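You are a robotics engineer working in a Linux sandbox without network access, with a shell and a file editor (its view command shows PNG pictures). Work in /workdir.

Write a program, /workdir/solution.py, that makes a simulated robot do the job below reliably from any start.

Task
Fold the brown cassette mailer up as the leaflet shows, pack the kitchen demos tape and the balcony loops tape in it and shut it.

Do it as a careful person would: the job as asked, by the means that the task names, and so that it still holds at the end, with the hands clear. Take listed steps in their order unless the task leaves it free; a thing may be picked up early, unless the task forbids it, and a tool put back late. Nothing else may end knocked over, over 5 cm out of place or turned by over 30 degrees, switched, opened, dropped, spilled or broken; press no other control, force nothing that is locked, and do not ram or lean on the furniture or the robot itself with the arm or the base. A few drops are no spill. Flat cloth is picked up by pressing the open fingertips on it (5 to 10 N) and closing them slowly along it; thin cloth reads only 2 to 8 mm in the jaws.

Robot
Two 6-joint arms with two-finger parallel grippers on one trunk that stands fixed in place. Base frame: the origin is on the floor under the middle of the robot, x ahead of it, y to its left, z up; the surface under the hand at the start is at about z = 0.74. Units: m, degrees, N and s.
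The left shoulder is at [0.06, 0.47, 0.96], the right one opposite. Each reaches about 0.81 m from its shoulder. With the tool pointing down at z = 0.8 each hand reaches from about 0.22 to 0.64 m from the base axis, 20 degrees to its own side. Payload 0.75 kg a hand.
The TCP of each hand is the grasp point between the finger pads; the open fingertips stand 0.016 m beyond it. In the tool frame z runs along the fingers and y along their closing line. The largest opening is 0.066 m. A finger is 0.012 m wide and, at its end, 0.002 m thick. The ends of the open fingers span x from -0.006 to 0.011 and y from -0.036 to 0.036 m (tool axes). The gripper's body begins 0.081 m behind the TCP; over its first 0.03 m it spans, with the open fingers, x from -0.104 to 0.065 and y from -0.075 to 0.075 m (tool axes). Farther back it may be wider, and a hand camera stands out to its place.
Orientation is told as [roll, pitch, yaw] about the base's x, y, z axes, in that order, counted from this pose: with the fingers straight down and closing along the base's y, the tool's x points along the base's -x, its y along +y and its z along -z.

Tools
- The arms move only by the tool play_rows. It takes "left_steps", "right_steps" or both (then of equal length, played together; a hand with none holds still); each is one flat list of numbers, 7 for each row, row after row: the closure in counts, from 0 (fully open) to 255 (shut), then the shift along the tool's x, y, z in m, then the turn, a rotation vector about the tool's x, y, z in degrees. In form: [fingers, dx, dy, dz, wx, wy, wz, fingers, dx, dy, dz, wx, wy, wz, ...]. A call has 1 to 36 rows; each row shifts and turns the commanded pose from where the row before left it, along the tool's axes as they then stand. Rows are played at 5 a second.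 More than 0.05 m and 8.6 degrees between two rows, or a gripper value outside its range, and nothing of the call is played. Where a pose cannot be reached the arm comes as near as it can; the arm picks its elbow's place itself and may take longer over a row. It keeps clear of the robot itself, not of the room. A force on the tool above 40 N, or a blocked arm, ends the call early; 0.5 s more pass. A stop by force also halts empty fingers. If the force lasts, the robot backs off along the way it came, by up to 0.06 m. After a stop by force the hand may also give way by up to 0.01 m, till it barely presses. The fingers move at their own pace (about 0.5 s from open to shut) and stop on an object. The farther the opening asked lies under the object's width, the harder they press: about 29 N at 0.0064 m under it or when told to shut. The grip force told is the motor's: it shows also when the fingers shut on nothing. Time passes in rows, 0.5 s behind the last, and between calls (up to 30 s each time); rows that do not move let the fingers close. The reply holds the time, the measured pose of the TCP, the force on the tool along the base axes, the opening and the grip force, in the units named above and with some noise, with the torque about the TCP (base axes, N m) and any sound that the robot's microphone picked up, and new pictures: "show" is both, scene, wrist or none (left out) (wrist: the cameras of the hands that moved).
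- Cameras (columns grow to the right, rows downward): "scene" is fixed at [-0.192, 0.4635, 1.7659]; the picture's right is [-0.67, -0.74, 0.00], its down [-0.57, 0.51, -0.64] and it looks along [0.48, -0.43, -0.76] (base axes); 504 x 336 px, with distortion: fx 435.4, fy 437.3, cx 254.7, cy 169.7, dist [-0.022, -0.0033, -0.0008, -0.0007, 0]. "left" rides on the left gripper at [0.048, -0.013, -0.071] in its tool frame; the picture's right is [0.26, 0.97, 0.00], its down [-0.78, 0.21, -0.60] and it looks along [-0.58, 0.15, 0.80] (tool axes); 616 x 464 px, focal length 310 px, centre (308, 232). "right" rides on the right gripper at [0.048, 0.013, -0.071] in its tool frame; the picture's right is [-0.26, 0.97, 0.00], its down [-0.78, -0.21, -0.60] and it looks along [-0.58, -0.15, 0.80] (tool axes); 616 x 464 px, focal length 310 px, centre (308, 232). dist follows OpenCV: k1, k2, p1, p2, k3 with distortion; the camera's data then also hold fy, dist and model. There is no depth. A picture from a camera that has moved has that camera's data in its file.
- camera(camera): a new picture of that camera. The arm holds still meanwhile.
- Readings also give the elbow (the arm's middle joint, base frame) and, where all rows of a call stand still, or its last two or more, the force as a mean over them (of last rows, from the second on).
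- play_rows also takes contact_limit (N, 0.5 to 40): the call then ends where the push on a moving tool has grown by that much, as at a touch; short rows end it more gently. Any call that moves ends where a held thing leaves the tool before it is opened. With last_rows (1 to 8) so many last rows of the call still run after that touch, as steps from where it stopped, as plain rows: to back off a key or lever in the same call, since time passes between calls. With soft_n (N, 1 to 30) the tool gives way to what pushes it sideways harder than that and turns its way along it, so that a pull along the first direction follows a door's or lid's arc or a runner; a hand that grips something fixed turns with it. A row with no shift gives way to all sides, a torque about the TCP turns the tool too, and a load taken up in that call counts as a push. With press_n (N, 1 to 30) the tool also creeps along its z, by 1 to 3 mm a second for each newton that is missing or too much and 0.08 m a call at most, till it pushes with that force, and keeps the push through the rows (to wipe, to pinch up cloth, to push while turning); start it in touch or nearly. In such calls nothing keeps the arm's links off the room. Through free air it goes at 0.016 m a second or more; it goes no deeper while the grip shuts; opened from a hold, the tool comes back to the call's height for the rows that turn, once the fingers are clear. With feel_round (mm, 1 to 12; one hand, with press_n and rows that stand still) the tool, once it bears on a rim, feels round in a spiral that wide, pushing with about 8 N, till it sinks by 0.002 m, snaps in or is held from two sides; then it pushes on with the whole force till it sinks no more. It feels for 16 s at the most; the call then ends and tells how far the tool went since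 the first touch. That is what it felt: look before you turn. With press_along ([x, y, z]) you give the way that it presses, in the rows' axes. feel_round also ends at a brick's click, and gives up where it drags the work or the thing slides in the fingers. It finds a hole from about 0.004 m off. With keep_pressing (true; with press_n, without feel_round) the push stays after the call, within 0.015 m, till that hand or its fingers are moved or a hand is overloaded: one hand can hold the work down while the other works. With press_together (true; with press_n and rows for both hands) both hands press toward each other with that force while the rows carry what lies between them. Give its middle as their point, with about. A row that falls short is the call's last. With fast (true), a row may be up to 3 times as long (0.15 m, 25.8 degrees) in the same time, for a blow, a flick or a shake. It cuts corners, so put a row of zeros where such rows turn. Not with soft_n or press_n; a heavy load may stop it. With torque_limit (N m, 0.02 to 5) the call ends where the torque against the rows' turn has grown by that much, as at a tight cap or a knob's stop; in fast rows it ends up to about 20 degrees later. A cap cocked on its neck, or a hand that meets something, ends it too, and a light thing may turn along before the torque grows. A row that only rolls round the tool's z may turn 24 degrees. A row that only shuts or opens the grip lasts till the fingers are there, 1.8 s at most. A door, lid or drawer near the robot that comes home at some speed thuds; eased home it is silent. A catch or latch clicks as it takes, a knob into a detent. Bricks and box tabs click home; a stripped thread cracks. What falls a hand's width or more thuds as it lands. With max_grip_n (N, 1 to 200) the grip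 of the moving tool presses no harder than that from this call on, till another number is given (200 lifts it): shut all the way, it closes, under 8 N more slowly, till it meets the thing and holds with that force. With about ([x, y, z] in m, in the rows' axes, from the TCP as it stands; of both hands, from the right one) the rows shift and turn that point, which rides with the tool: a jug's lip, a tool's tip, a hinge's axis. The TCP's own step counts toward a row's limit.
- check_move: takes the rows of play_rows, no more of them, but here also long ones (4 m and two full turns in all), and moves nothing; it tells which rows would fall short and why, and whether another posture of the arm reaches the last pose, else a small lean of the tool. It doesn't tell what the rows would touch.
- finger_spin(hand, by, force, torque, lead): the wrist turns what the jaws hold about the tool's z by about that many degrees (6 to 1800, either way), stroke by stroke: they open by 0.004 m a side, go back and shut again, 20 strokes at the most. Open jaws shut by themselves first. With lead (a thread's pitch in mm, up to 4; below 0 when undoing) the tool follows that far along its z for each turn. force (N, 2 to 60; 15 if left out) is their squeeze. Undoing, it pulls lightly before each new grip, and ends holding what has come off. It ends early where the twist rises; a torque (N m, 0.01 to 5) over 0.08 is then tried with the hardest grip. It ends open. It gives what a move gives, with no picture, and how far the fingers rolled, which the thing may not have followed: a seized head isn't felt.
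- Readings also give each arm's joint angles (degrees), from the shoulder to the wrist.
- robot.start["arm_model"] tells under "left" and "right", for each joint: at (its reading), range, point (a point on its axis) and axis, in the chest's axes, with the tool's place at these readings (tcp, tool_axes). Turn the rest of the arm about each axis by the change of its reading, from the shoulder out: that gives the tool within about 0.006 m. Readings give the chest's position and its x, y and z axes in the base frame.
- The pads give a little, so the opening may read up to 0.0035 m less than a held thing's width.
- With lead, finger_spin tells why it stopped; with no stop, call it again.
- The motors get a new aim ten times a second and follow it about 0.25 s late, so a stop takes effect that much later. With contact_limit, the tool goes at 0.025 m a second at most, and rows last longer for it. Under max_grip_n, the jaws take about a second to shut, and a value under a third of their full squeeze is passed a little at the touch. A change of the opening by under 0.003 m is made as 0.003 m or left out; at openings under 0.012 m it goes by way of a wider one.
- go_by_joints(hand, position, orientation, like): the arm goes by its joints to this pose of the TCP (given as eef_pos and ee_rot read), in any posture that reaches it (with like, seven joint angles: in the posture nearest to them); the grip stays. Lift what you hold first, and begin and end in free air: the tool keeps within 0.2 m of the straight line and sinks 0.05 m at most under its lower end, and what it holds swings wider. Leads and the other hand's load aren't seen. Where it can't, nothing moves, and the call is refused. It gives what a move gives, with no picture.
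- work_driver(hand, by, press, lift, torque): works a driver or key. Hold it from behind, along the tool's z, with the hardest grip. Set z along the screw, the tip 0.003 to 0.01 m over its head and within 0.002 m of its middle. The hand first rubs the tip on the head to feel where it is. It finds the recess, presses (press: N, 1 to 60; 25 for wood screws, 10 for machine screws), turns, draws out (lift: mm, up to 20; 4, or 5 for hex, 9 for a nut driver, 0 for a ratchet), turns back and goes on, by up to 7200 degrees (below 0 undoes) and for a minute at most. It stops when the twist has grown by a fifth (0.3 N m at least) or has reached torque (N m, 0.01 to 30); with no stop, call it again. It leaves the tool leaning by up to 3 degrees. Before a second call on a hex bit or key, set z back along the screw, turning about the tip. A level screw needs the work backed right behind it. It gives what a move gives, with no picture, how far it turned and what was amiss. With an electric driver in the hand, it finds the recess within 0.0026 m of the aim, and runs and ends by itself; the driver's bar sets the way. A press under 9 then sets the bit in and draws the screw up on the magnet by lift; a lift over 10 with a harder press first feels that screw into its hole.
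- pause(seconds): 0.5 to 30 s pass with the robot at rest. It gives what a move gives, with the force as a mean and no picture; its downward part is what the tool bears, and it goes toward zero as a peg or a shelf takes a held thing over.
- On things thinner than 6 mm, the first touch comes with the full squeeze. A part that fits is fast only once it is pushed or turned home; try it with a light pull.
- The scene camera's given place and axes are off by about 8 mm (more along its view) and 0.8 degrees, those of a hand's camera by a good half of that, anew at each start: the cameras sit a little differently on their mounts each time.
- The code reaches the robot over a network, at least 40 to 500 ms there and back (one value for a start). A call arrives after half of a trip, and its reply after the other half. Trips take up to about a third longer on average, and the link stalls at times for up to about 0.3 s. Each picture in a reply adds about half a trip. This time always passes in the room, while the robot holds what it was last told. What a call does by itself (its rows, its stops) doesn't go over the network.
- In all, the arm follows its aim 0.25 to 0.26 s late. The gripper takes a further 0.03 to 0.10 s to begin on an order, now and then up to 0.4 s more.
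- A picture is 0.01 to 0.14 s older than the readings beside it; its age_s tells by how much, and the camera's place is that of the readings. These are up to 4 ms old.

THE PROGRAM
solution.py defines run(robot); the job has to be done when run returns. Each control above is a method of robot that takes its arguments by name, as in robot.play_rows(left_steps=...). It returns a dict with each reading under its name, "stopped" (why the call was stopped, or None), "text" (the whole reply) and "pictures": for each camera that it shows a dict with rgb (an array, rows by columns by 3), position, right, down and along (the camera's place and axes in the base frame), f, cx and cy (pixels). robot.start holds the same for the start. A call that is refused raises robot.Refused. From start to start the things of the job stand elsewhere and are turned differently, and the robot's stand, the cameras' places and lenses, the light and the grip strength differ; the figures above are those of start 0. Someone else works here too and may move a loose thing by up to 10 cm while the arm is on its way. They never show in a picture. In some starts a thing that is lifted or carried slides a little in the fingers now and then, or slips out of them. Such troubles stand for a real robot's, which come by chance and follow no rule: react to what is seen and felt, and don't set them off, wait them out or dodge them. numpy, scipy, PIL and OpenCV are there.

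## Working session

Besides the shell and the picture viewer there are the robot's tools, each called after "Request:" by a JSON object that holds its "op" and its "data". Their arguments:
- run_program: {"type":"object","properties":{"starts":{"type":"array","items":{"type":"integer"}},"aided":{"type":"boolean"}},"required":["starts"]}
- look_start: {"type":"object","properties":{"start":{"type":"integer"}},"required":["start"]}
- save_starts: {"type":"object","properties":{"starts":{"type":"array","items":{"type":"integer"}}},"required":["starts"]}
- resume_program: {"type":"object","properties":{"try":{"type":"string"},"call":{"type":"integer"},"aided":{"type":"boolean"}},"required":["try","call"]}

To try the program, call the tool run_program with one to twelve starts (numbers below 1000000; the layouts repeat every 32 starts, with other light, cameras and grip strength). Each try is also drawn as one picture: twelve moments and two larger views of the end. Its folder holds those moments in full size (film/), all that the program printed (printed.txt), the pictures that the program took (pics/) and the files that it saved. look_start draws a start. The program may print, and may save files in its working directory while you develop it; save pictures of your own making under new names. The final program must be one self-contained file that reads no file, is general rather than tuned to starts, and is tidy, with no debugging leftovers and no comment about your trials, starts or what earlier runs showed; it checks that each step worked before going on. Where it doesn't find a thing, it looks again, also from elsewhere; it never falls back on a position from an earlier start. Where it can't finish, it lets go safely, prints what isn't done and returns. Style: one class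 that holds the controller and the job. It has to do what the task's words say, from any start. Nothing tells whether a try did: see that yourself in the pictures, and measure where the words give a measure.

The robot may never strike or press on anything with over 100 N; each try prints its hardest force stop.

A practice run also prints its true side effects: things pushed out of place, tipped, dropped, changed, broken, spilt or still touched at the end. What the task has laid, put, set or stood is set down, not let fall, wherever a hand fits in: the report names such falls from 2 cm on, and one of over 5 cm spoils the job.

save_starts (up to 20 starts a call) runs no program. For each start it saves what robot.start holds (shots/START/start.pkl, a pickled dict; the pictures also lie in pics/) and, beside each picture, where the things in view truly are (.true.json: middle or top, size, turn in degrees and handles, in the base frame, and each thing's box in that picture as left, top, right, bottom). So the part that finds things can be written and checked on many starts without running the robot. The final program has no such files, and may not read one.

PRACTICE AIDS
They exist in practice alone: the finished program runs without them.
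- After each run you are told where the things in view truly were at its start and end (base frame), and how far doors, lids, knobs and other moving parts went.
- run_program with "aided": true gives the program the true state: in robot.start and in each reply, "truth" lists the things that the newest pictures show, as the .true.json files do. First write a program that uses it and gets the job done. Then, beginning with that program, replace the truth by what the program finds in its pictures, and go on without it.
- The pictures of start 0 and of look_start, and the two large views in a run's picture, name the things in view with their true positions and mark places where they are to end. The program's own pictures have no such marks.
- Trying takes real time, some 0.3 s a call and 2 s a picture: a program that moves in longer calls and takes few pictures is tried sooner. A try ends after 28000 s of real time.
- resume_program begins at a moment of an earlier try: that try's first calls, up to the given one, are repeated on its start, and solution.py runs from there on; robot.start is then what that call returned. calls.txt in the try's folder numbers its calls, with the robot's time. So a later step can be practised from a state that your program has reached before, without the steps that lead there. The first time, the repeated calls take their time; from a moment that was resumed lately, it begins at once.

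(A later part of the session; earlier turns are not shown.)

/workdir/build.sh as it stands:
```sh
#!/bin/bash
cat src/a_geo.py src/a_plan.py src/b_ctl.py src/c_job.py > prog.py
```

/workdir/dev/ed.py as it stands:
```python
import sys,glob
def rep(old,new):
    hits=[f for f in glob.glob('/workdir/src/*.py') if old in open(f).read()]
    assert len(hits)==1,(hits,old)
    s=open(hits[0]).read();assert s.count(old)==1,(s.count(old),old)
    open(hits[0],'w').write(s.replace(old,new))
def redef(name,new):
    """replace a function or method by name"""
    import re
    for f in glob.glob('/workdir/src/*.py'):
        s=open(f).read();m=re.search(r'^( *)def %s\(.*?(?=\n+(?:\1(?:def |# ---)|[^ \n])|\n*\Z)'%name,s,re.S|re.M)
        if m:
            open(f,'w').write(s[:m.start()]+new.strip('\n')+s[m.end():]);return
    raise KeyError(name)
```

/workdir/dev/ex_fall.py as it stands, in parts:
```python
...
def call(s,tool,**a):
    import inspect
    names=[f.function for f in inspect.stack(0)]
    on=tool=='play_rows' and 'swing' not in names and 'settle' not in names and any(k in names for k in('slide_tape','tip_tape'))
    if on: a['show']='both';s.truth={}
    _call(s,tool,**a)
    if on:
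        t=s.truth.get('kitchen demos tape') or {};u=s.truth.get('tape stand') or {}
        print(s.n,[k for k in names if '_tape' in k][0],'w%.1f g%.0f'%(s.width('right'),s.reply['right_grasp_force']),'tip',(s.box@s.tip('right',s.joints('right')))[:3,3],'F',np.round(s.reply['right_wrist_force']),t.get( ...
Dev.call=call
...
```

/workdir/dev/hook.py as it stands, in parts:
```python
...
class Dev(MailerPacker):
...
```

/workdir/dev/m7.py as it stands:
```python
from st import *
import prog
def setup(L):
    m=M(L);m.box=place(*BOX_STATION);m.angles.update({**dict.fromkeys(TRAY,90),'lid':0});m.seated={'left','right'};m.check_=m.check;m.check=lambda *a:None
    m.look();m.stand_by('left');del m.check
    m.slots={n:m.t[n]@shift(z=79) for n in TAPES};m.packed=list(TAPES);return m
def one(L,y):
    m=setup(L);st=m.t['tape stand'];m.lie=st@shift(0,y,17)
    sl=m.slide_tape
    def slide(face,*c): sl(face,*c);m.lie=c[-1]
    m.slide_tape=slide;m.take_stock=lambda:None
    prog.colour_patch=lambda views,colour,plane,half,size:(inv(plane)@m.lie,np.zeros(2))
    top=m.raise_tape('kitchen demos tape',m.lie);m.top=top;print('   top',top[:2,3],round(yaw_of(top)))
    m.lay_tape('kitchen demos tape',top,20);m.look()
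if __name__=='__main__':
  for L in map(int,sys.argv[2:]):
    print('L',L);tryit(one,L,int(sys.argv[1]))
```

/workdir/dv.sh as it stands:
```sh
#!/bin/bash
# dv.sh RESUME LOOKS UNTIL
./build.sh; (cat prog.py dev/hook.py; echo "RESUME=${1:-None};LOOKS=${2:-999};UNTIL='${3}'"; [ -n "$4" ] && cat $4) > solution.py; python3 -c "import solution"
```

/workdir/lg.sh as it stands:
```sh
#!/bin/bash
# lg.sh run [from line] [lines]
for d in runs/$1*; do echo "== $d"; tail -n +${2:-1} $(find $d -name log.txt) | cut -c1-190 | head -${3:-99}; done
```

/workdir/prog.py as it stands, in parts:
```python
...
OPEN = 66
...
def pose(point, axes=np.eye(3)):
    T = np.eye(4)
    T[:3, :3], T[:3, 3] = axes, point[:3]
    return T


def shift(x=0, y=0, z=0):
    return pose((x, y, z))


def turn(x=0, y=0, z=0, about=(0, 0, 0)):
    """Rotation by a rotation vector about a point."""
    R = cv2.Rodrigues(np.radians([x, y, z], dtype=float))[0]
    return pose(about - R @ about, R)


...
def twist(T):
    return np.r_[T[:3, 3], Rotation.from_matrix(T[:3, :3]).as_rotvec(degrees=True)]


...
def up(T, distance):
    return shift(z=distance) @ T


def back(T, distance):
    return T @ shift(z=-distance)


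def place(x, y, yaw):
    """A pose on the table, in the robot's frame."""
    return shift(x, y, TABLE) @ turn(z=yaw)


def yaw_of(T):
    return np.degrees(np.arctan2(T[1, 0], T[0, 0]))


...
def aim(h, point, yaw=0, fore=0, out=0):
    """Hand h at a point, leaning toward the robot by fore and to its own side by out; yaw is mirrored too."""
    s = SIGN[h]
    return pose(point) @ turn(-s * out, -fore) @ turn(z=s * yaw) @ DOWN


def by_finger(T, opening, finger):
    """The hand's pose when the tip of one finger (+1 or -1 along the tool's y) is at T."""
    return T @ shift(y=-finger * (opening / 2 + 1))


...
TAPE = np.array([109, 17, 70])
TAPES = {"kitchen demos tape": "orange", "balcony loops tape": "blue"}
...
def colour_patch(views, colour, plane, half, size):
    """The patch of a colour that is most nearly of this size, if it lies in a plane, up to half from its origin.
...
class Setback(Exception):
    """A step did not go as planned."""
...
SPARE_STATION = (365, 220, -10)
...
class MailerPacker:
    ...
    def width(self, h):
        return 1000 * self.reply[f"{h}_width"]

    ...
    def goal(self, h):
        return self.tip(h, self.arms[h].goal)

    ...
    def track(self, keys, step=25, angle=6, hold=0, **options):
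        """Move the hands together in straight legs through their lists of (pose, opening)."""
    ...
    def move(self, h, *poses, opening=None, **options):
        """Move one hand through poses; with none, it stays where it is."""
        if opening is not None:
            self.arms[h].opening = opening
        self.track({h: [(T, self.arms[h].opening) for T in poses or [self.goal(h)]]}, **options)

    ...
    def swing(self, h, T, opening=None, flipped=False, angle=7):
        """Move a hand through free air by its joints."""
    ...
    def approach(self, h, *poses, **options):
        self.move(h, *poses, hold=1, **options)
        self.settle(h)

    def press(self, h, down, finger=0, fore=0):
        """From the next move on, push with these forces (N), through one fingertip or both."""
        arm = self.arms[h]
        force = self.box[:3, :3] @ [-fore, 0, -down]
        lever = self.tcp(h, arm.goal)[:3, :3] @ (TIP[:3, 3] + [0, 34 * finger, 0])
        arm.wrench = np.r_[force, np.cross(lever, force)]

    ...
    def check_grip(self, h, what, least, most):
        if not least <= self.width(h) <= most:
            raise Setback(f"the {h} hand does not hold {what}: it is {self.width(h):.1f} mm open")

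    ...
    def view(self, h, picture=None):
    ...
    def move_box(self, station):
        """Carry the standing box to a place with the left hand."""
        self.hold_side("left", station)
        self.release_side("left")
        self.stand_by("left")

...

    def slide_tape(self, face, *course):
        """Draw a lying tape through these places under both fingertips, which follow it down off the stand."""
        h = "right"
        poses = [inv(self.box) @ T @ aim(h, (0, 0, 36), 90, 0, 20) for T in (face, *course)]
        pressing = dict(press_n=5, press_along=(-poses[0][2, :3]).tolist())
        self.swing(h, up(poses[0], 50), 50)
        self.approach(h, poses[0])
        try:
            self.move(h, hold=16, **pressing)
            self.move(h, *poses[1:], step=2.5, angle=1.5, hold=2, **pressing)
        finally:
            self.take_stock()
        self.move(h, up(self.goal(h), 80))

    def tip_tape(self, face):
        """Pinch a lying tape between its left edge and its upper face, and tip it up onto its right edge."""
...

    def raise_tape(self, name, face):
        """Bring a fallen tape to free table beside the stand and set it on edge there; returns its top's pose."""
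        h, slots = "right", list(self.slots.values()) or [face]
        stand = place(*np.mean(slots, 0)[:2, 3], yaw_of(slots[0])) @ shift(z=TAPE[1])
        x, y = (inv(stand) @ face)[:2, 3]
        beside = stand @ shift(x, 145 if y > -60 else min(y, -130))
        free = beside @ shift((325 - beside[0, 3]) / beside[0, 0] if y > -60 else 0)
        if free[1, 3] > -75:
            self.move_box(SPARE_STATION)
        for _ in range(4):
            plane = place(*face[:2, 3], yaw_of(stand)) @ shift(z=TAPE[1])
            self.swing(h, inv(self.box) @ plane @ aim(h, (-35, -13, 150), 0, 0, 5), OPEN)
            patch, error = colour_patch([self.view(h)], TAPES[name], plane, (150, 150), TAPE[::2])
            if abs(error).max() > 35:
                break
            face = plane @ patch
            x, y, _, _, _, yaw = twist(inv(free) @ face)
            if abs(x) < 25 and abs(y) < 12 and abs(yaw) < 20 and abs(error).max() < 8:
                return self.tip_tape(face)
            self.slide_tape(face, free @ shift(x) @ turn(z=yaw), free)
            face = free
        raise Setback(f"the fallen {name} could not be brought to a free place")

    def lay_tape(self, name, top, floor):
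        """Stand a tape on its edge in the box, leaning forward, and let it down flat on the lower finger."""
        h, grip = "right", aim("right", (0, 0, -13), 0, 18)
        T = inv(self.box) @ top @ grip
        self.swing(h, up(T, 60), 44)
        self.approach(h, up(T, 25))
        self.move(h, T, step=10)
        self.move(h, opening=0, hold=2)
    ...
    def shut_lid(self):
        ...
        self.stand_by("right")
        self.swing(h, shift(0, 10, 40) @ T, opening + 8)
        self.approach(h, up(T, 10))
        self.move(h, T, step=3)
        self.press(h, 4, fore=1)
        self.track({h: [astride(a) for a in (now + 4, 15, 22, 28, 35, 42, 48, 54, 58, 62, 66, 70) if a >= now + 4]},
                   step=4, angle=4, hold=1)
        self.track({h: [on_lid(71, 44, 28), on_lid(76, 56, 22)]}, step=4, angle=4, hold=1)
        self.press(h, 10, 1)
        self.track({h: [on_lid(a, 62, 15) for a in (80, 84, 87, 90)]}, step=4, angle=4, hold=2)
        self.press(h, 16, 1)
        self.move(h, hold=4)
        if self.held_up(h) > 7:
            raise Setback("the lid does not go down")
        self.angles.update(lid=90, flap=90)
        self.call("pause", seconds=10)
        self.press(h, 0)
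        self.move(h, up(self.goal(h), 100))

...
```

```bash
cd /workdir; ./lg.sh 101_start69 1 70
```

```text
== runs/101_start69
  409 kitchen demos tape [ 356. -143.] -9.0 False ([0.373, -0.148, 0.775], 37.0)
413 t1216 box 355,116,-10 e[-1.1  1.4  0.7] q0.94 c0 li=-2/-1
  418 balcony loops tape [ 381.9 -194.2] -7.0 True ([0.383, -0.197, 0.784], -7.0)
438 t1270 box 353,115,-10 e[-0.5  1.8  0.6] q0.94 c0 li=-2/-1
  centre [14.  3.] (array([14.7,  2.9, 11. ]), np.float64(2.0), 90) [5. 0.]
  held up -0.2451 t1298 box 353,115,-10 e[-0.6  1.8  0.6] q0.95 c0 li=-2/-1
  lies [14.   1.5] -90 [4. 0.] [14.1  0.7 11. ]
  460 kitchen demos tape [ 355.5 -143.4] -9.0 False ([0.373, -0.148, 0.775], 31.0)
475 slide_tape w50.0 g0 tip [ 382.3 -147.8  794.6] F [1. 1. 3.] [0.373, -0.148, 0.775] -59.0 90 [0.389, -0.158, 0.753]
477 slide_tape w50.0 g0 tip [ 384.2 -145.7  784.4] F [-1. -2.  8.] [0.374, -0.146, 0.775] -49.0 90 [0.389, -0.158, 0.753]
478 slide_tape w50.3 g1 tip [397.6 -61.4 740.4] F [ -8. -12.  13.] [0.376, -0.142, 0.775] 82.0 97 [0.389, -0.158, 0.753]
479 slide_tape w48.9 g0 tip [384.7  -7.9 741.6] F [11.  4.  3.] [0.376, -0.142, 0.775] 82.0 97 [0.389, -0.158, 0.753]
480 slide_tape w48.7 g0 tip [346.3  -0.5 742. ] F [11.  2.  9.] [0.376, -0.142, 0.775] 82.0 97 [0.389, -0.158, 0.753]
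481 slide_tape w50.0 g0 tip [327.5   2.3 810.9] F [-0. -1. -3.] [0.376, -0.142, 0.775] 82.0 97 [0.389, -0.158, 0.753]
486 slide_tape w50.0 g0 tip [ 395.6 -143.5  793.8] F [1. 1. 2.] [0.376, -0.142, 0.775] 82.0 97 [0.389, -0.158, 0.753]
488 slide_tape w50.1 g0 tip [ 397.6 -140.7  781.9] F [-3. -4.  7.] [0.377, -0.14, 0.774] 82.0 109 [0.389, -0.158, 0.753]
489 slide_tape w50.0 g0 tip [406.3 -53.3 751.3] F [-5. -5.  3.] [0.386, -0.089, 0.772] -99.0 43 [0.389, -0.158, 0.753]
490 slide_tape w48.9 g0 tip [389.2  -6.4 741.7] F [12. -0.  8.] [0.389, -0.077, 0.765] -98.0 60 [0.389, -0.158, 0.753]
491 slide_tape w48.9 g0 tip [346.1   1.5 741.9] F [11.  1.  7.] [0.389, -0.077, 0.765] -98.0 60 [0.389, -0.158, 0.753]
492 slide_tape w50.0 g0 tip [327.8   6.  811.8] F [-1. -1. -4.] [0.389, -0.077, 0.765] -98.0 60 [0.389, -0.158, 0.753]
497 slide_tape w50.0 g0 tip [407.  -80.5 794.7] F [1. 3. 3.] [0.389, -0.077, 0.765] -98.0 60 [0.389, -0.158, 0.753]
501 slide_tape w50.0 g0 tip [409.9 -75.1 776.7] F [-3.  1.  6.] [0.389, -0.077, 0.765] -98.0 60 [0.389, -0.158, 0.753]
502 slide_tape w49.1 g0 tip [414.3 -15.3 741.1] F [ 9. -1.  6.] [0.389, -0.076, 0.765] -98.0 61 [0.389, -0.158, 0.753]
503 slide_tape w48.9 g0 tip [344.8  -0.2 741.9] F [10.  2.  6.] [0.389, -0.076, 0.765] -98.0 61 [0.389, -0.158, 0.753]
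504 slide_tape w50.0 g0 tip [326.    3.2 812.5] F [ 0. -1. -3.] [0.389, -0.076, 0.765] -98.0 61 [0.389, -0.158, 0.753]
509 slide_tape w50.0 g0 tip [406.3 -80.2 795.5] F [0. 2. 2.] [0.389, -0.076, 0.765] -98.0 61 [0.389, -0.158, 0.753]
514 slide_tape w50.0 g0 tip [410.7 -72.2 775.5] F [0. 3. 7.] [0.389, -0.076, 0.765] -98.0 61 [0.389, -0.158, 0.753]
515 slide_tape w49.0 g0 tip [413.8 -11.9 741. ] F [12.  2.  6.] [0.389, -0.079, 0.765] -98.0 59 [0.389, -0.158, 0.753]
516 slide_tape w48.9 g0 tip [345.9  -0.2 742. ] F [10.  1.  7.] [0.389, -0.079, 0.765] -98.0 59 [0.389, -0.158, 0.753]
517 slide_tape w50.0 g0 tip [326.3   4.7 810.6] F [-1. -1. -3.] [0.389, -0.079, 0.765] -98.0 59 [0.389, -0.158, 0.753]
Setback: the fallen kitchen demos tape could not be brought to a free place
526 t1501 box 366,222,-10 e[-1.8  0.8  0.3] q0.93 c0 li=-2/-1
  lies [15.   1.4] 89 [ 0.9 -0.6] [13.3 -0.7 11. ]
538 t1529 box 361,113,-10 e[-0.3  1.4  0. ] q0.94 c0 li=-2/-1
  lies [13.5  0. ] -90 [3. 1.] [14.5 -1.5 11. ]
  547 kitchen demos tape [371.1 -76. ] -7.1 False ([0.389, -0.079, 0.765], -8.0)
563 slide_tape w50.0 g0 tip [399.2 -79.4 794.8] F [1. 2. 2.] [0.389, -0.079, 0.765] -98.0 59 [0.389, -0.158, 0.753]
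565 slide_tape w50.0 g0 tip [398.8 -77.4 778.6] F [-0.  3.  8.] [0.389, -0.079, 0.765] -98.0 59 [0.389, -0.158, 0.753]
566 slide_tape w49.0 g0 tip [404.8 -10.5 741.2] F [11.  2.  6.] [0.389, -0.078, 0.765] -98.0 59 [0.389, -0.158, 0.753]
567 slide_tape w48.9 g0 tip [343.4   0.1 742. ] F [11.  1.  6.] [0.389, -0.078, 0.765] -98.0 59 [0.389, -0.158, 0.753]
568 slide_tape w50.0 g0 tip [325.6   2.4 812.4] F [ 0. -1. -4.] [0.389, -0.078, 0.765] -98.0 59 [0.389, -0.158, 0.753]
573 slide_tape w50.0 g0 tip [407.2 -85.7 796.1] F [3. 1. 3.] [0.389, -0.078, 0.765] -98.0 59 [0.389, -0.158, 0.753]
578 slide_tape w50.0 g0 tip [412.7 -73.9 775.4] F [0. 2. 7.] [0.389, -0.078, 0.765] -98.0 59 [0.389, -0.158, 0.753]
579 slide_tape w49.3 g0 tip [416.4 -11.4 741. ] F [9. 2. 7.] [0.389, -0.081, 0.766] -98.0 57 [0.389, -0.158, 0.753]
580 slide_tape w48.9 g0 tip [345.6   0.2 741.9] F [11.  2.  7.] [0.389, -0.081, 0.766] -98.0 57 [0.389, -0.158, 0.753]
581 slide_tape w50.0 g0 tip [327.2   5.3 810. ] F [-1. -1. -4.] [0.389, -0.081, 0.766] -98.0 57 [0.389, -0.158, 0.753]
Setback: the fallen kitchen demos tape could not be brought to a free place
592 t1655 box 367,221,-10 e[-1.9  1.1  0.1] q0.94 c0 li=-2/-1
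  lies [15.5  0.5] -90 [2. 1.] [14.5 -1.5 11. ]
608 t1688 box 360,111,-10 e[-1.   0.9  0. ] q0.94 c0 li=-1/-1
  lies [13.9 -1.3] -89 [ 3.1 -0.8] [13.7 -2.7 11. ]
  617 kitchen demos tape [371.2 -78.7] -7.0 False ([0.389, -0.081, 0.766], -8.0)
629 slide_tape w50.0 g0 tip [399.3 -82.2 794.7] F [1. 2. 2.] [0.389, -0.081, 0.766] -98.0 57 [0.389, -0.158, 0.753]
634 slide_tape w50.0 g0 tip [401.7 -75.5 777.1] F [-0.  2.  7.] [0.389, -0.081, 0.766] -98.0 57 [0.389, -0.158, 0.753]
635 slide_tape w49.3 g0 tip [407.6 -10.7 741. ] F [8. 1. 7.] [0.389, -0.081, 0.766] -98.0 57 [0.389, -0.158, 0.753]
636 slide_tape w48.9 g0 tip [347.1   0.5 741.9] F [12.  2.  8.] [0.389, -0.081, 0.766] -98.0 57 [0.389, -0.158, 0.753]
637 slide_tape w50.0 g0 tip [327.4   5.  813.4] F [-0. -0. -4.] [0.389, -0.081, 0.766] -98.0 57 [0.389, -0.158, 0.753]
Setback: the fallen kitchen demos tape could not be brought to a free place
648 t1777 box 367,222,-9 e[-1.4  0.4  0.5] q0.93 c0 
stopped by hook
```

```bash
cd /workdir; python3 - <<'E'
import sys;sys.path.insert(0,'dev')
from ed import *
rep('''    def slide_tape(self''','''    def sweep_stand(self, start, end):
        """Push a lying tape off the ribs of the stand by its edge, with the fingertips just above them."""
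        h = "right"
        first, last = (inv(self.box) @ T @ aim(h, (0, 0, 16), 90, 0, 20) for T in (start, end))
        self.swing(h, up(first, 70), 50)
        self.approach(h, first)
        self.move(h, last, step=5, hold=1, contact_limit=25)
        self.move(h, up(last, 70))

    def slide_tape(self''')
rep('aim(h, (0, 0, 36), 90, 0, 20) for T in (face, *course)]','aim(h, (0, 0, 16), 90, 0, 12) for T in (face, *course)]')
rep('self.move(h, hold=16, **pressing)','self.move(h, hold=9, **pressing)')
rep('step=2.5, angle=1.5, hold=2, **pressing','step=4, angle=2, hold=2, **pressing')
redef('raise_tape','''    def raise_tape(self, name, face):
        """Bring a fallen tape to free table beside the stand and set it on edge there; returns its top's pose."""
        h, slots = "right", list(self.slots.values()) or [face]
        stand = place(*np.mean(slots, 0)[:2, 3], yaw_of(slots[0])) @ shift(z=TAPE[1])
        x, y = (inv(stand) @ face)[:2, 3]
        side = 1 if y > -60 else -1
        free = stand @ shift(x, 145 if side > 0 else min(y, -130))
        if side > 0:
            free = free @ shift((325 - free[0, 3]) / free[0, 0])
        if free[1, 3] > -75:
            self.move_box(SPARE_STATION)
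        for count in range(7):
            plane = place(*face[:2, 3], yaw_of(stand)) @ shift(z=TAPE[1])
            self.swing(h, inv(self.box) @ plane @ aim(h, (-35, -13, 150), 0, 0, 5), OPEN)
            patch, error = colour_patch([self.view(h)], TAPES[name], plane, (150, 150), TAPE[::2])
            if error[0] < -35:
                break
            face = plane @ patch
            x, y = (inv(stand) @ face)[:2, 3]
            along, across, *_, yaw = twist(inv(free) @ face)
            if abs(along) < 25 and abs(across) < 12 and abs(yaw) < 20 and abs(error).max() < 8:
                return self.tip_tape(face)
            if abs(x) < 90 and abs(y) < 100 and count % 2 == 0:
                face = stand @ shift(x, 115 * side)
                self.sweep_stand(stand @ shift(x, y - 55 * side), face)
            else:
                self.slide_tape(face, free @ shift(along), free)
                face = free
        raise Setback(f"the fallen {name} could not be brought to a free place")
''')
s=open('dev/ex_fall.py').read()
s=s.replace("for k in('slide_tape','tip_tape'))","for k in('slide_tape','tip_tape','sweep_stand'))").replace("a['show']='both'","a['show']='scene'").replace("if '_tape' in k]","if '_tape' in k or 'sweep' in k]")
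s+='''
_su=Dev.succeeds
def succeeds(s,*a):
    if not _su(s,*a): raise Stop
    return True
Dev.succeeds=succeeds
'''
open('dev/ex_fall.py','w').write(s)
E
./build.sh; sed -i 's/m.slide_tape=slide;/m.slide_tape=slide;sw=m.sweep_stand;m.sweep_stand=lambda a,b:(sw(a,b),setattr(m,"lie",b));/' dev/m7.py; python3 dev/m7.py 5 5 6 22 0 2>&1 | grep -v "rail-lid\|top \[\|joint1" | cut -c1-200; ./dv.sh None 9 "" dev/ex_fall.py
```

```text
L 5
 sweep_stand:1250 raise_tape:1315 4 rows: r finger-stand -2@2
 sweep_stand:1251 raise_tape:1315 35 rows: r finger-stand -2@4
L 6
 sweep_stand:1250 raise_tape:1315 4 rows: r finger-stand -2@2
 sweep_stand:1251 raise_tape:1315 34 rows: r finger-stand -2@22
L 22
 sweep_stand:1250 raise_tape:1315 4 rows: r finger-stand -2@2
 sweep_stand:1251 raise_tape:1315 34 rows: r finger-stand -2@22
L 0
 sweep_stand:1250 raise_tape:1315 4 rows: r finger-stand -2@2
 sweep_stand:1251 raise_tape:1315 34 rows: r finger-stand -2@22
 tip_tape:1284 raise_tape:1312 23 rows: r finger-stand -7@21
 tip_tape:1286 raise_tape:1312 9 rows: r finger-stand -10@0
```

Request:
{"op": "resume_program", "data": {"try": "096_start69", "call": 398, "aided": true}}

```text
start 69: the program ran to its end; ended at 1431 s after 119 calls; force stops 0; side effects: none; picture: runs/102_start69/film.png
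truly, at the start (base frame, m): brown cassette mailer middle [0.268, 0.118, 0.742], turned -62.0 degrees; kitchen demos tape middle [0.394, -0.117, 0.785], turned -97.0 degrees; brown cassette mailer inside top [0.271, 0.12, 0.743], turned -62.0 degrees; balcony loops tape middle [0.384, -0.197, 0.784], turned -97.0 degrees; brown cassette mailer back wall middle [0.34, 0.157, 0.742], turned to -0.1 degrees (shut 90.0, open 0.0); tape stand middle [0.389, -0.157, 0.754], turned -97.0 degrees; brown cassette mailer left back ear middle [0.29, 0.247, 0.742], turned to -0.0 degrees (shut 90.0, open 0.0); brown cassette mailer lid middle [0.41, 0.194, 0.742], turned to 0.0 degrees (shut 90.0, open 0.0); brown cassette mailer left outer wall middle [0.214, 0.217, 0.742], turned to -0.0 degrees (shut 90.0, open 0.0); brown cassette mailer right inner wall middle [0.351, -0.038, 0.742], turned to -0.1 degrees (shut 90.0, open 0.0); brown cassette mailer left lid wing middle [0.366, 0.277, 0.742], turned to -0.0 degrees (shut 90.0, open 0.0); brown cassette mailer right back ear middle [0.387, 0.065, 0.742], turned to -0.0 degrees (shut 90.0, open 0.0); brown cassette mailer right wall top middle [0.336, -0.01, 0.742], turned to -0.1 degrees (shut 90.0, open 0.0); brown cassette mailer left wall top middle [0.199, 0.246, 0.742], turned to 0.0 degrees (shut 90.0, open 0.0); brown cassette mailer front wall middle [0.196, 0.08, 0.742], turned to 0.0 degrees (shut 90.0, open 0.0); brown cassette mailer right outer wall middle [0.321, 0.019, 0.742], turned to 0.1 degrees (shut 90.0, open 0.0)
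truly, at the end (base frame, m): brown cassette mailer middle [0.368, 0.219, 0.741], turned -100.0 degrees; kitchen demos tape middle [0.314, -0.063, 0.748], turned -163.0 degrees; brown cassette mailer inside top [0.372, 0.218, 0.743], turned -100.0 degrees; balcony loops tape middle [0.381, 0.215, 0.751], turned -12.0 degrees; tape stand middle [0.389, -0.169, 0.753], turned -91.0 degrees; brown cassette mailer right lid wing middle [0.406, 0.117, 0.851], turned to -1.0 degrees (shut 90.0, open 0.0); brown cassette mailer right wall top middle [0.354, 0.14, 0.8], turned to 90.1 degrees (shut 90.0, open 0.0); brown cassette mailer right outer wall middle [0.353, 0.136, 0.771], turned to 89.5 degrees (shut 90.0, open 0.0); brown cassette mailer right front ear middle [0.325, 0.145, 0.769], turned to 89.4 degrees (shut 90.0, open 0.0); brown cassette mailer right inner wall middle [0.355, 0.143, 0.771], turned to 89.2 degrees (shut 90.0, open 0.0); brown cassette mailer right back ear middle [0.383, 0.135, 0.769], turned to 89.4 degrees (shut 90.0, open 0.0); brown cassette mailer left lid wing middle [0.438, 0.301, 0.851], turned to -0.8 degrees (shut 90.0, open 0.0); brown cassette mailer left wall top middle [0.382, 0.298, 0.8], turned to 86.0 degrees (shut 90.0, open 0.0); brown cassette mailer tuck flap middle [0.424, 0.209, 0.927], turned to -0.0 degrees (shut 90.0, open 0.0); brown cassette mailer lid middle [0.422, 0.209, 0.85], turned to -0.8 degrees (shut 90.0, open 0.0); brown cassette mailer left outer wall middle [0.382, 0.301, 0.771], turned to 89.5 degrees (shut 90.0, open 0.0)
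truly, parts that move: brown cassette mailer back wall turns from 90 (shut) to 0 (open) degrees: -0.1 at the start, -0.1 to 89.4 on the way, 89.4 at the end; brown cassette mailer left back ear turns from 90 (shut) to 0 (open) degrees: -0 at the start, -0 to 89.4 on the way, 89.4 at the end; brown cassette mailer lid turns from 90 (shut) to 0 (open) degrees: 0 at the start, -0.9 to 0 on the way, -0.8 at the end; brown cassette mailer left outer wall turns from 90 (shut) to 0 (open) degrees: -0 at the start, -0 to 89.6 on the way, 89.5 at the end; brown cassette mailer right inner wall turns from 90 (shut) to 0 (open) degrees: -0.1 at the start, -0.1 to 89.2 on the way, 89.2 at the end; brown cassette mailer left lid wing turns from 90 (shut) to 0 (open) degrees: -0 at the start, -0.8 to -0 on the way, -0.8 at the end; brown cassette mailer right back ear turns from 90 (shut) to 0 (open) degrees: -0 at the start, -0 to 89.4 on the way, 89.4 at the end; brown cassette mailer right wall top turns from 90 (shut) to 0 (open) degrees: -0.1 at the start, -0.1 to 90.1 on the way, 90.1 at the end
1 setbacks; stopped by hook
```

```bash
cd /workdir; ./lg.sh 102_start69 8 60
```

```text
== runs/102_start69
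  461 kitchen demos tape [ 355.7 -144. ] -9.0 False ([0.372, -0.149, 0.775], 30.0)
474 sweep_stand w50.0 g0 tip [ 377.1 -202.7  773.2] F [1. 1. 2.] [0.372, -0.149, 0.775] -60.0 90 [0.389, -0.159, 0.753]
479 sweep_stand w50.0 g0 tip [398.6 -38.2 775.7] F [-5. -5.  0.] [0.393, -0.044, 0.748] 83.0 90 [0.389, -0.159, 0.753]
480 sweep_stand w50.0 g0 tip [396.3 -40.1 838.8] F [-1.  0. -3.] [0.393, -0.044, 0.748] 83.0 90 [0.389, -0.159, 0.753]
484 slide_tape w50.0 g0 tip [393.8 -40.8 775.7] F [1. 1. 2.] [0.393, -0.044, 0.748] 83.0 90 [0.389, -0.159, 0.753]
489 slide_tape w50.0 g0 tip [396.1 -36.7 763.2] F [-3. -3.  2.] [0.393, -0.044, 0.748] 83.0 90 [0.389, -0.159, 0.753]
490 slide_tape w49.6 g0 tip [336.2   6.5 757.4] F [7. 6. 8.] [0.335, 0.0, 0.748] 4.0 90 [0.389, -0.159, 0.753]
491 slide_tape w50.0 g0 tip [325.5   4.5 829.6] F [ 0. -0. -4.] [0.331, -0.003, 0.748] 109.0 90 [0.389, -0.159, 0.753]
496 tip_tape w58.0 g0 tip [330.7  16.  757.9] F [-0.  0.  1.] [0.331, -0.003, 0.748] 109.0 90 [0.389, -0.159, 0.753]
501 tip_tape w58.0 g0 tip [330.6   6.  752.4] F [-4. -7.  4.] [0.33, -0.009, 0.748] 81.0 90 [0.389, -0.159, 0.753]
502 tip_tape w58.4 g1 tip [331.1   6.3 751.8] F [ 2.  6. 16.] [0.33, -0.009, 0.748] 77.0 90 [0.389, -0.159, 0.753]
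503 tip_tape w54.9 g2 tip [331.1   5.4 751.8] F [-2. -2. 14.] [0.331, -0.008, 0.748] 76.0 90 [0.389, -0.159, 0.753]
504 tip_tape w53.5 g0 tip [323.4 -31.  779. ] F [1. 3. 8.] [0.324, -0.032, 0.748] 94.0 90 [0.389, -0.159, 0.753]
505 tip_tape w64.4 g0 tip [314.4 -76.7 779.4] F [ 0. -1. -3.] [0.314, -0.063, 0.748] -163.0 90 [0.389, -0.169, 0.753]
506 tip_tape w64.4 g0 tip [320.  -79.8 886.9] F [-0. -1. -4.] [0.314, -0.063, 0.748] -163.0 90 [0.389, -0.169, 0.753]
Setback: the right hand does not hold the kitchen demos tape: it is 0.0 mm open
stopped by hook
```

```bash
cd /workdir; python3 - <<'E'
import sys;sys.path.insert(0,'dev')
from ed import *
redef('tip_tape','''    def tip_tape(self, face):
        """Pinch a lying tape between its left edge and its upper face, and tip it up onto its right edge."""
        h, hinge = "right", face @ shift(0, -TAPE[2] / 2, -TAPE[1])

        def pinch(angle, opening, gap=0):
            point = turn(x=angle) @ [0, TAPE[2] + 1 + gap, 6, 1]
            tilt, fore = np.interp(angle, (0, 66, 78, 90), (-11, 55, 40, 30)), np.interp(angle, (0, 42), (20, -4))
            T = inv(self.box) @ hinge @ pose(point) @ turn(x=tilt) @ aim(h, (0, 0, 0), 0, fore)
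            return by_finger(T, opening, 1)

        self.swing(h, up(pinch(0, 61, 10), 70), 61)
        self.approach(h, up(pinch(0, 61, 10), 7))
        self.approach(h, up(pinch(0, 61, -2), 7), step=3)
        self.move(h, up(pinch(0, 61, -2), 1), step=2)
        self.press(h, 15, -1)
        self.move(h, hold=1)
        self.move(h, opening=44, hold=7, max_grip_n=6)
        self.check_grip(h, "the fallen tape", 47, 63)
        span = self.width(h)
        hinge = hinge @ shift(y=(span - 61) / 2 - 2)
        self.move(h, *[pinch(angle, span) for angle in range(3, 67, 3)], hold=1)
        self.press(h, 6, 1)
        self.move(h, *[pinch(angle, span + 5) for angle in range(69, 91, 3)], opening=span + 5, hold=1, max_grip_n=200)
        self.press(h, 0)
        self.move(h, up(self.goal(h), 10), up(back(self.goal(h), 20), 80), step=10)
        return hinge @ shift(0, -TAPE[1] / 2, TAPE[2])
''')
s=open('dev/ex_fall.py').read()
s+='''
_mv=Dev.move
def move(s,h,*poses,**k):
    import inspect
    if inspect.stack(0)[1].function=='tip_tape' and len(poses)>7:
        for i in range(0,len(poses),4 if len(poses)<10 else 6): _mv(s,h,*poses[i:i+(4 if len(poses)<10 else 6)],**k)
    else: _mv(s,h,*poses,**k)
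Dev.move=move
'''
open('dev/ex_fall.py','w').write(s)
E
./dv.sh None 9 "" dev/ex_fall.py
```

```text
(no output)
```

Request:
{"op": "resume_program", "data": {"try": "096_start69", "call": 398, "aided": true}}

```text
start 69: the program ran to its end; ended at 1447 s after 128 calls; force stops 0; side effects: none; picture: runs/103_start69/film.png
truly, at the start (base frame, m): brown cassette mailer middle [0.268, 0.118, 0.742], turned -62.0 degrees; kitchen demos tape middle [0.394, -0.117, 0.785], turned -97.0 degrees; brown cassette mailer inside top [0.271, 0.12, 0.743], turned -62.0 degrees; balcony loops tape middle [0.384, -0.197, 0.784], turned -97.0 degrees; brown cassette mailer back wall middle [0.34, 0.157, 0.742], turned to -0.1 degrees (shut 90.0, open 0.0); tape stand middle [0.389, -0.157, 0.754], turned -97.0 degrees; brown cassette mailer left back ear middle [0.29, 0.247, 0.742], turned to -0.0 degrees (shut 90.0, open 0.0); brown cassette mailer lid middle [0.41, 0.194, 0.742], turned to 0.0 degrees (shut 90.0, open 0.0); brown cassette mailer left outer wall middle [0.214, 0.217, 0.742], turned to -0.0 degrees (shut 90.0, open 0.0); brown cassette mailer right inner wall middle [0.351, -0.038, 0.742], turned to -0.1 degrees (shut 90.0, open 0.0); brown cassette mailer left lid wing middle [0.366, 0.277, 0.742], turned to -0.0 degrees (shut 90.0, open 0.0); brown cassette mailer right back ear middle [0.387, 0.065, 0.742], turned to -0.0 degrees (shut 90.0, open 0.0); brown cassette mailer right wall top middle [0.336, -0.01, 0.742], turned to -0.1 degrees (shut 90.0, open 0.0); brown cassette mailer left wall top middle [0.199, 0.246, 0.742], turned to 0.0 degrees (shut 90.0, open 0.0); brown cassette mailer front wall middle [0.196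, 0.08, 0.742], turned to 0.0 degrees (shut 90.0, open 0.0); brown cassette mailer right outer wall middle [0.321, 0.019, 0.742], turned to 0.1 degrees (shut 90.0, open 0.0)
truly, at the end (base frame, m): brown cassette mailer middle [0.368, 0.22, 0.741], turned -100.0 degrees; kitchen demos tape middle [0.329, -0.012, 0.748], turned 82.0 degrees; brown cassette mailer inside top [0.372, 0.219, 0.743], turned -100.0 degrees; balcony loops tape middle [0.382, 0.215, 0.751], turned -12.0 degrees; tape stand middle [0.389, -0.159, 0.753], turned -97.0 degrees; brown cassette mailer right lid wing middle [0.407, 0.119, 0.851], turned to -1.0 degrees (shut 90.0, open 0.0); brown cassette mailer right wall top middle [0.355, 0.141, 0.8], turned to 90.1 degrees (shut 90.0, open 0.0); brown cassette mailer right outer wall middle [0.354, 0.138, 0.771], turned to 89.5 degrees (shut 90.0, open 0.0); brown cassette mailer right front ear middle [0.325, 0.146, 0.769], turned to 89.4 degrees (shut 90.0, open 0.0); brown cassette mailer right inner wall middle [0.355, 0.145, 0.771], turned to 89.2 degrees (shut 90.0, open 0.0); brown cassette mailer right back ear middle [0.384, 0.136, 0.769], turned to 89.4 degrees (shut 90.0, open 0.0); brown cassette mailer left lid wing middle [0.438, 0.302, 0.851], turned to -0.8 degrees (shut 90.0, open 0.0); brown cassette mailer left wall top middle [0.382, 0.299, 0.8], turned to 86.4 degrees (shut 90.0, open 0.0); brown cassette mailer tuck flap middle [0.424, 0.21, 0.927], turned to -0.0 degrees (shut 90.0, open 0.0); brown cassette mailer lid middle [0.422, 0.211, 0.85], turned to -0.8 degrees (shut 90.0, open 0.0); brown cassette mailer left outer wall middle [0.382, 0.302, 0.771], turned to 89.5 degrees (shut 90.0, open 0.0)
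truly, parts that move: brown cassette mailer back wall turns from 90 (shut) to 0 (open) degrees: -0.1 at the start, -0.1 to 89.4 on the way, 89.4 at the end; brown cassette mailer left back ear turns from 90 (shut) to 0 (open) degrees: -0 at the start, -0 to 89.4 on the way, 89.4 at the end; brown cassette mailer lid turns from 90 (shut) to 0 (open) degrees: 0 at the start, -0.9 to 0 on the way, -0.8 at the end; brown cassette mailer left outer wall turns from 90 (shut) to 0 (open) degrees: -0 at the start, -0 to 89.7 on the way, 89.5 at the end; brown cassette mailer right inner wall turns from 90 (shut) to 0 (open) degrees: -0.1 at the start, -0.1 to 89.2 on the way, 89.2 at the end; brown cassette mailer left lid wing turns from 90 (shut) to 0 (open) degrees: -0 at the start, -0.8 to -0 on the way, -0.8 at the end; brown cassette mailer right back ear turns from 90 (shut) to 0 (open) degrees: -0 at the start, -0 to 89.4 on the way, 89.4 at the end; brown cassette mailer right wall top turns from 90 (shut) to 0 (open) degrees: -0.1 at the start, -0.1 to 90.1 on the way, 90.1 at the end
1 setbacks; stopped by hook
```

```bash
cd /workdir; ./lg.sh 103_start69 14 60
```

```text
== runs/103_start69
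492 slide_tape w49.6 g0 tip [336.4   8.4 757.7] F [7. 6. 8.] [0.333, -0.002, 0.748] -13.0 90 [0.389, -0.159, 0.753]
493 slide_tape w50.0 g0 tip [328.6   6.1 833.8] F [ 0. -1. -3.] [0.33, -0.005, 0.748] -101.0 90 [0.389, -0.159, 0.753]
498 tip_tape w61.0 g0 tip [330.7  13.4 763.2] F [0. 1. 3.] [0.33, -0.005, 0.748] -101.0 90 [0.389, -0.159, 0.753]
503 tip_tape w61.0 g0 tip [329.1  -2.3 753.4] F [ 4. 10. -2.] [0.33, -0.01, 0.748] -90.0 90 [0.389, -0.159, 0.753]
508 tip_tape w61.0 g0 tip [328.7   1.7 758.2] F [-1.  0.  1.] [0.33, -0.01, 0.748] 76.0 90 [0.389, -0.159, 0.753]
509 tip_tape w60.9 g0 tip [327.3   0.3 751.9] F [2. 2. 7.] [0.33, -0.01, 0.748] 73.0 90 [0.389, -0.159, 0.753]
510 tip_tape w57.4 g6 tip [327.   -0.7 751.8] F [-0. -0. 10.] [0.33, -0.01, 0.748] 66.0 90 [0.389, -0.159, 0.753]
511 tip_tape w56.7 g4 tip [326.8  -5.7 762.1] F [3. 9. 8.] [0.329, -0.013, 0.756] 82.0 102 [0.389, -0.159, 0.753]
512 tip_tape w55.0 g8 tip [324.9 -15.2 771.9] F [4. 6. 8.] [0.328, -0.021, 0.764] 82.0 119 [0.389, -0.159, 0.753]
513 tip_tape w54.9 g8 tip [323.1 -27.5 779.4] F [3. 4. 7.] [0.327, -0.03, 0.771] 82.0 137 [0.389, -0.159, 0.753]
514 tip_tape w51.2 g6 tip [321.9 -36.6 783.9] F [0. 1. 8.] [0.326, -0.038, 0.774] 82.0 149 [0.389, -0.159, 0.753]
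515 tip_tape w62.3 g0 tip [317.5 -63.5 779.2] F [ 0. -1. -4.] [0.329, -0.012, 0.748] 82.0 90 [0.389, -0.159, 0.753]
516 tip_tape w62.3 g0 tip [313.  -81.4 785.4] F [-1. -1. -4.] [0.329, -0.012, 0.748] 82.0 90 [0.389, -0.159, 0.753]
517 tip_tape w62.3 g0 tip [317.6 -87.3 891.7] F [-1.  0. -4.] [0.329, -0.012, 0.748] 82.0 90 [0.389, -0.159, 0.753]
Setback: the right hand does not hold the kitchen demos tape: it is 0.0 mm open
stopped by hook
```

```bash
cd /workdir; python3 - <<'E'
import sys;sys.path.insert(0,'dev')
from ed import *
redef('tip_tape','''    def tip_tape(self, face):
        """Pinch a lying tape between its left edge and its upper face, and tip it up onto its right edge."""
        h, hinge = "right", face @ shift(0, -TAPE[2] / 2, -TAPE[1])

        def pinch(angle, opening, gap=0):
            point = turn(x=angle) @ [0, TAPE[2] + 1 + gap, 4, 1] - [0, min(angle / 4, 5), 0, 0]
            tilt, fore = np.interp(angle, (0, 69, 81, 90), (-12, 57, 44, 35)), np.interp(angle, (0, 42), (20, -4))
            T = inv(self.box) @ hinge @ pose(point) @ turn(x=tilt) @ aim(h, (0, 0, 0), 0, fore)
            return by_finger(T, opening, 1)

        self.swing(h, up(pinch(0, 63, 10), 70), 63)
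        self.approach(h, up(pinch(0, 63, 10), 8))
        self.move(h, up(pinch(0, 63, -2), 8), step=3, hold=1)
        self.move(h, up(pinch(0, 63, -2), 1), step=2)
        self.press(h, 14, -1)
        self.move(h, hold=1)
        self.move(h, opening=46, hold=7, max_grip_n=7)
        self.check_grip(h, "the fallen tape", 49, 65)
        span = self.width(h)
        hinge = hinge @ shift(y=(span - 63) / 2 - 2)
        self.move(h, *[pinch(angle, span) for angle in range(3, 70, 3)], hold=1)
        span = self.width(h) + 4
        self.press(h, 12, 1)
        self.move(h, *[pinch(angle, span, -1) for angle in range(72, 91, 3)], opening=span, hold=1, max_grip_n=200)
        self.press(h, 0)
        self.move(h, up(self.goal(h), 10), up(back(self.goal(h), 20), 80), step=10)
        return hinge @ shift(0, -5 - TAPE[1] / 2, TAPE[2])
''')
s=open('dev/ex_fall.py').read()
s=s.replace("len(poses)>7:","len(poses)>6:").replace("4 if len(poses)<10 else 6","3 if len(poses)<10 else 12")
open('dev/ex_fall.py','w').write(s)
E
./dv.sh None 9 "" dev/ex_fall.py
```

```text
(no output)
```

Request:
{"op": "resume_program", "data": {"try": "096_start69", "call": 398, "aided": true}}

```text
start 69: the program ran to its end; ended at 1442 s after 122 calls; force stops 0; side effects: none; picture: runs/104_start69/film.png
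truly, at the start (base frame, m): brown cassette mailer middle [0.268, 0.118, 0.742], turned -62.0 degrees; kitchen demos tape middle [0.394, -0.117, 0.785], turned -97.0 degrees; brown cassette mailer inside top [0.271, 0.12, 0.743], turned -62.0 degrees; balcony loops tape middle [0.384, -0.197, 0.784], turned -97.0 degrees; brown cassette mailer back wall middle [0.34, 0.157, 0.742], turned to -0.1 degrees (shut 90.0, open 0.0); tape stand middle [0.389, -0.157, 0.754], turned -97.0 degrees; brown cassette mailer left back ear middle [0.29, 0.247, 0.742], turned to -0.0 degrees (shut 90.0, open 0.0); brown cassette mailer lid middle [0.41, 0.194, 0.742], turned to 0.0 degrees (shut 90.0, open 0.0); brown cassette mailer left outer wall middle [0.214, 0.217, 0.742], turned to -0.0 degrees (shut 90.0, open 0.0); brown cassette mailer right inner wall middle [0.351, -0.038, 0.742], turned to -0.1 degrees (shut 90.0, open 0.0); brown cassette mailer left lid wing middle [0.366, 0.277, 0.742], turned to -0.0 degrees (shut 90.0, open 0.0); brown cassette mailer right back ear middle [0.387, 0.065, 0.742], turned to -0.0 degrees (shut 90.0, open 0.0); brown cassette mailer right wall top middle [0.336, -0.01, 0.742], turned to -0.1 degrees (shut 90.0, open 0.0); brown cassette mailer left wall top middle [0.199, 0.246, 0.742], turned to 0.0 degrees (shut 90.0, open 0.0); brown cassette mailer front wall middle [0.196, 0.08, 0.742], turned to 0.0 degrees (shut 90.0, open 0.0); brown cassette mailer right outer wall middle [0.321, 0.019, 0.742], turned to 0.1 degrees (shut 90.0, open 0.0)
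truly, at the end (base frame, m): brown cassette mailer middle [0.368, 0.22, 0.741], turned -100.0 degrees; kitchen demos tape middle [0.319, -0.07, 0.748], turned -87.0 degrees; brown cassette mailer inside top [0.372, 0.219, 0.743], turned -100.0 degrees; balcony loops tape middle [0.382, 0.213, 0.751], turned -14.0 degrees; tape stand middle [0.394, -0.176, 0.753], turned -91.0 degrees; brown cassette mailer right lid wing middle [0.406, 0.118, 0.851], turned to -1.0 degrees (shut 90.0, open 0.0); brown cassette mailer right wall top middle [0.354, 0.141, 0.8], turned to 90.1 degrees (shut 90.0, open 0.0); brown cassette mailer right outer wall middle [0.353, 0.137, 0.771], turned to 89.5 degrees (shut 90.0, open 0.0); brown cassette mailer right front ear middle [0.325, 0.146, 0.769], turned to 89.4 degrees (shut 90.0, open 0.0); brown cassette mailer right inner wall middle [0.355, 0.144, 0.771], turned to 89.2 degrees (shut 90.0, open 0.0); brown cassette mailer right back ear middle [0.383, 0.135, 0.769], turned to 89.4 degrees (shut 90.0, open 0.0); brown cassette mailer left lid wing middle [0.438, 0.302, 0.851], turned to -0.8 degrees (shut 90.0, open 0.0); brown cassette mailer left wall top middle [0.382, 0.299, 0.8], turned to 85.9 degrees (shut 90.0, open 0.0); brown cassette mailer tuck flap middle [0.424, 0.21, 0.927], turned to -0.0 degrees (shut 90.0, open 0.0); brown cassette mailer lid middle [0.422, 0.21, 0.85], turned to -0.8 degrees (shut 90.0, open 0.0); brown cassette mailer left outer wall middle [0.383, 0.302, 0.771], turned to 89.5 degrees (shut 90.0, open 0.0)
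truly, parts that move: brown cassette mailer back wall turns from 90 (shut) to 0 (open) degrees: -0.1 at the start, -0.1 to 89.4 on the way, 89.4 at the end; brown cassette mailer left back ear turns from 90 (shut) to 0 (open) degrees: -0 at the start, -0 to 89.4 on the way, 89.4 at the end; brown cassette mailer lid turns from 90 (shut) to 0 (open) degrees: 0 at the start, -0.9 to 0 on the way, -0.8 at the end; brown cassette mailer left outer wall turns from 90 (shut) to 0 (open) degrees: -0 at the start, -0 to 89.7 on the way, 89.5 at the end; brown cassette mailer right inner wall turns from 90 (shut) to 0 (open) degrees: -0.1 at the start, -0.1 to 89.2 on the way, 89.2 at the end; brown cassette mailer left lid wing turns from 90 (shut) to 0 (open) degrees: -0 at the start, -0.8 to -0 on the way, -0.8 at the end; brown cassette mailer right back ear turns from 90 (shut) to 0 (open) degrees: -0 at the start, -0 to 89.4 on the way, 89.4 at the end; brown cassette mailer right wall top turns from 90 (shut) to 0 (open) degrees: -0.1 at the start, -0.1 to 90.1 on the way, 90.1 at the end
1 setbacks; stopped by hook
```

```bash
cd /workdir; ./lg.sh 104_start69 15 60
```

```text
== runs/104_start69
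494 slide_tape w50.0 g0 tip [328.1   2.7 830.7] F [-0. -2. -3.] [0.336, 0.003, 0.748] -9.0 90 [0.389, -0.159, 0.753]
499 tip_tape w63.0 g0 tip [336.3  20.7 762. ] F [1. 2. 2.] [0.336, 0.003, 0.748] -9.0 90 [0.389, -0.159, 0.753]
503 tip_tape w63.0 g0 tip [335.6   6.9 753.1] F [ 4. 12. -3.] [0.336, 0.0, 0.748] 81.0 90 [0.389, -0.159, 0.753]
504 tip_tape w63.1 g0 tip [336.1   6.2 750.9] F [0. 4. 4.] [0.336, -0.001, 0.748] 81.0 90 [0.389, -0.159, 0.753]
505 tip_tape w63.3 g1 tip [336.1   6.3 750.5] F [-1. -2. 12.] [0.336, -0.001, 0.748] 77.0 90 [0.389, -0.159, 0.753]
506 tip_tape w62.4 g7 tip [336.3   6.  750.5] F [-1.  1. 12.] [0.336, -0.001, 0.748] 76.0 90 [0.389, -0.159, 0.753]
507 tip_tape w61.9 g5 tip [332.4 -11.3 769.7] F [6. 8. 8.] [0.333, -0.015, 0.766] 81.0 124 [0.389, -0.159, 0.753]
508 tip_tape w58.7 g4 tip [328.2 -32.1 780.6] F [ 2.  1. 10.] [0.33, -0.034, 0.776] 81.0 158 [0.389, -0.159, 0.753]
509 tip_tape w64.3 g5 tip [322.9 -49.9 776.8] F [2. 3. 4.] [0.324, -0.051, 0.774] 81.0 147 [0.388, -0.16, 0.753]
510 tip_tape w63.6 g2 tip [315.3 -67.8 775. ] F [-1.  2.  1.] [0.319, -0.071, 0.771] 88.0 137 [0.392, -0.171, 0.753]
511 tip_tape w63.4 g1 tip [314.7 -73.3 774.1] F [-1.  1. -1.] [0.319, -0.077, 0.77] 89.0 134 [0.394, -0.176, 0.753]
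512 tip_tape w62.9 g0 tip [322.3 -79.1 882.3] F [-0. -0. -3.] [0.319, -0.07, 0.748] -87.0 90 [0.394, -0.176, 0.753]
Setback: the right hand does not hold the kitchen demos tape: it is 0.0 mm open
stopped by hook
```

```bash
cd /workdir; python3 - <<'E'
import sys;sys.path.insert(0,'dev')
from ed import *
rep('''np.interp(angle, (0, 69, 81, 90), (-12, 57, 44, 35)), np.interp''','''min(angle - 12, 56), np.interp''')
rep('''        span = self.width(h) + 4
        self.press(h, 12, 1)
        self.move(h, *[pinch(angle, span, -1) for angle in range(72, 91, 3)], opening=span, hold=1, max_grip_n=200)
''','''        self.press(h, 10, 1)
        self.track({h: [(pinch(angle, opening), opening) for angle, opening in ((71, 47), (75, 38), (82, 28))]},
                   step=1.5, hold=2, max_grip_n=15)
        self.track({h: [(pinch(90, 36), 36)]}, step=2, hold=1, max_grip_n=200)
''')
rep('''"""Pinch a lying tape between its left edge and its upper face, and tip it up onto its right edge."""''','''"""Pinch a lying tape between its left edge and its face, tip it up, and wedge it upright by closing further."""''')
E
./dv.sh None 9 "" dev/ex_fall.py
```

```text
(no output)
```

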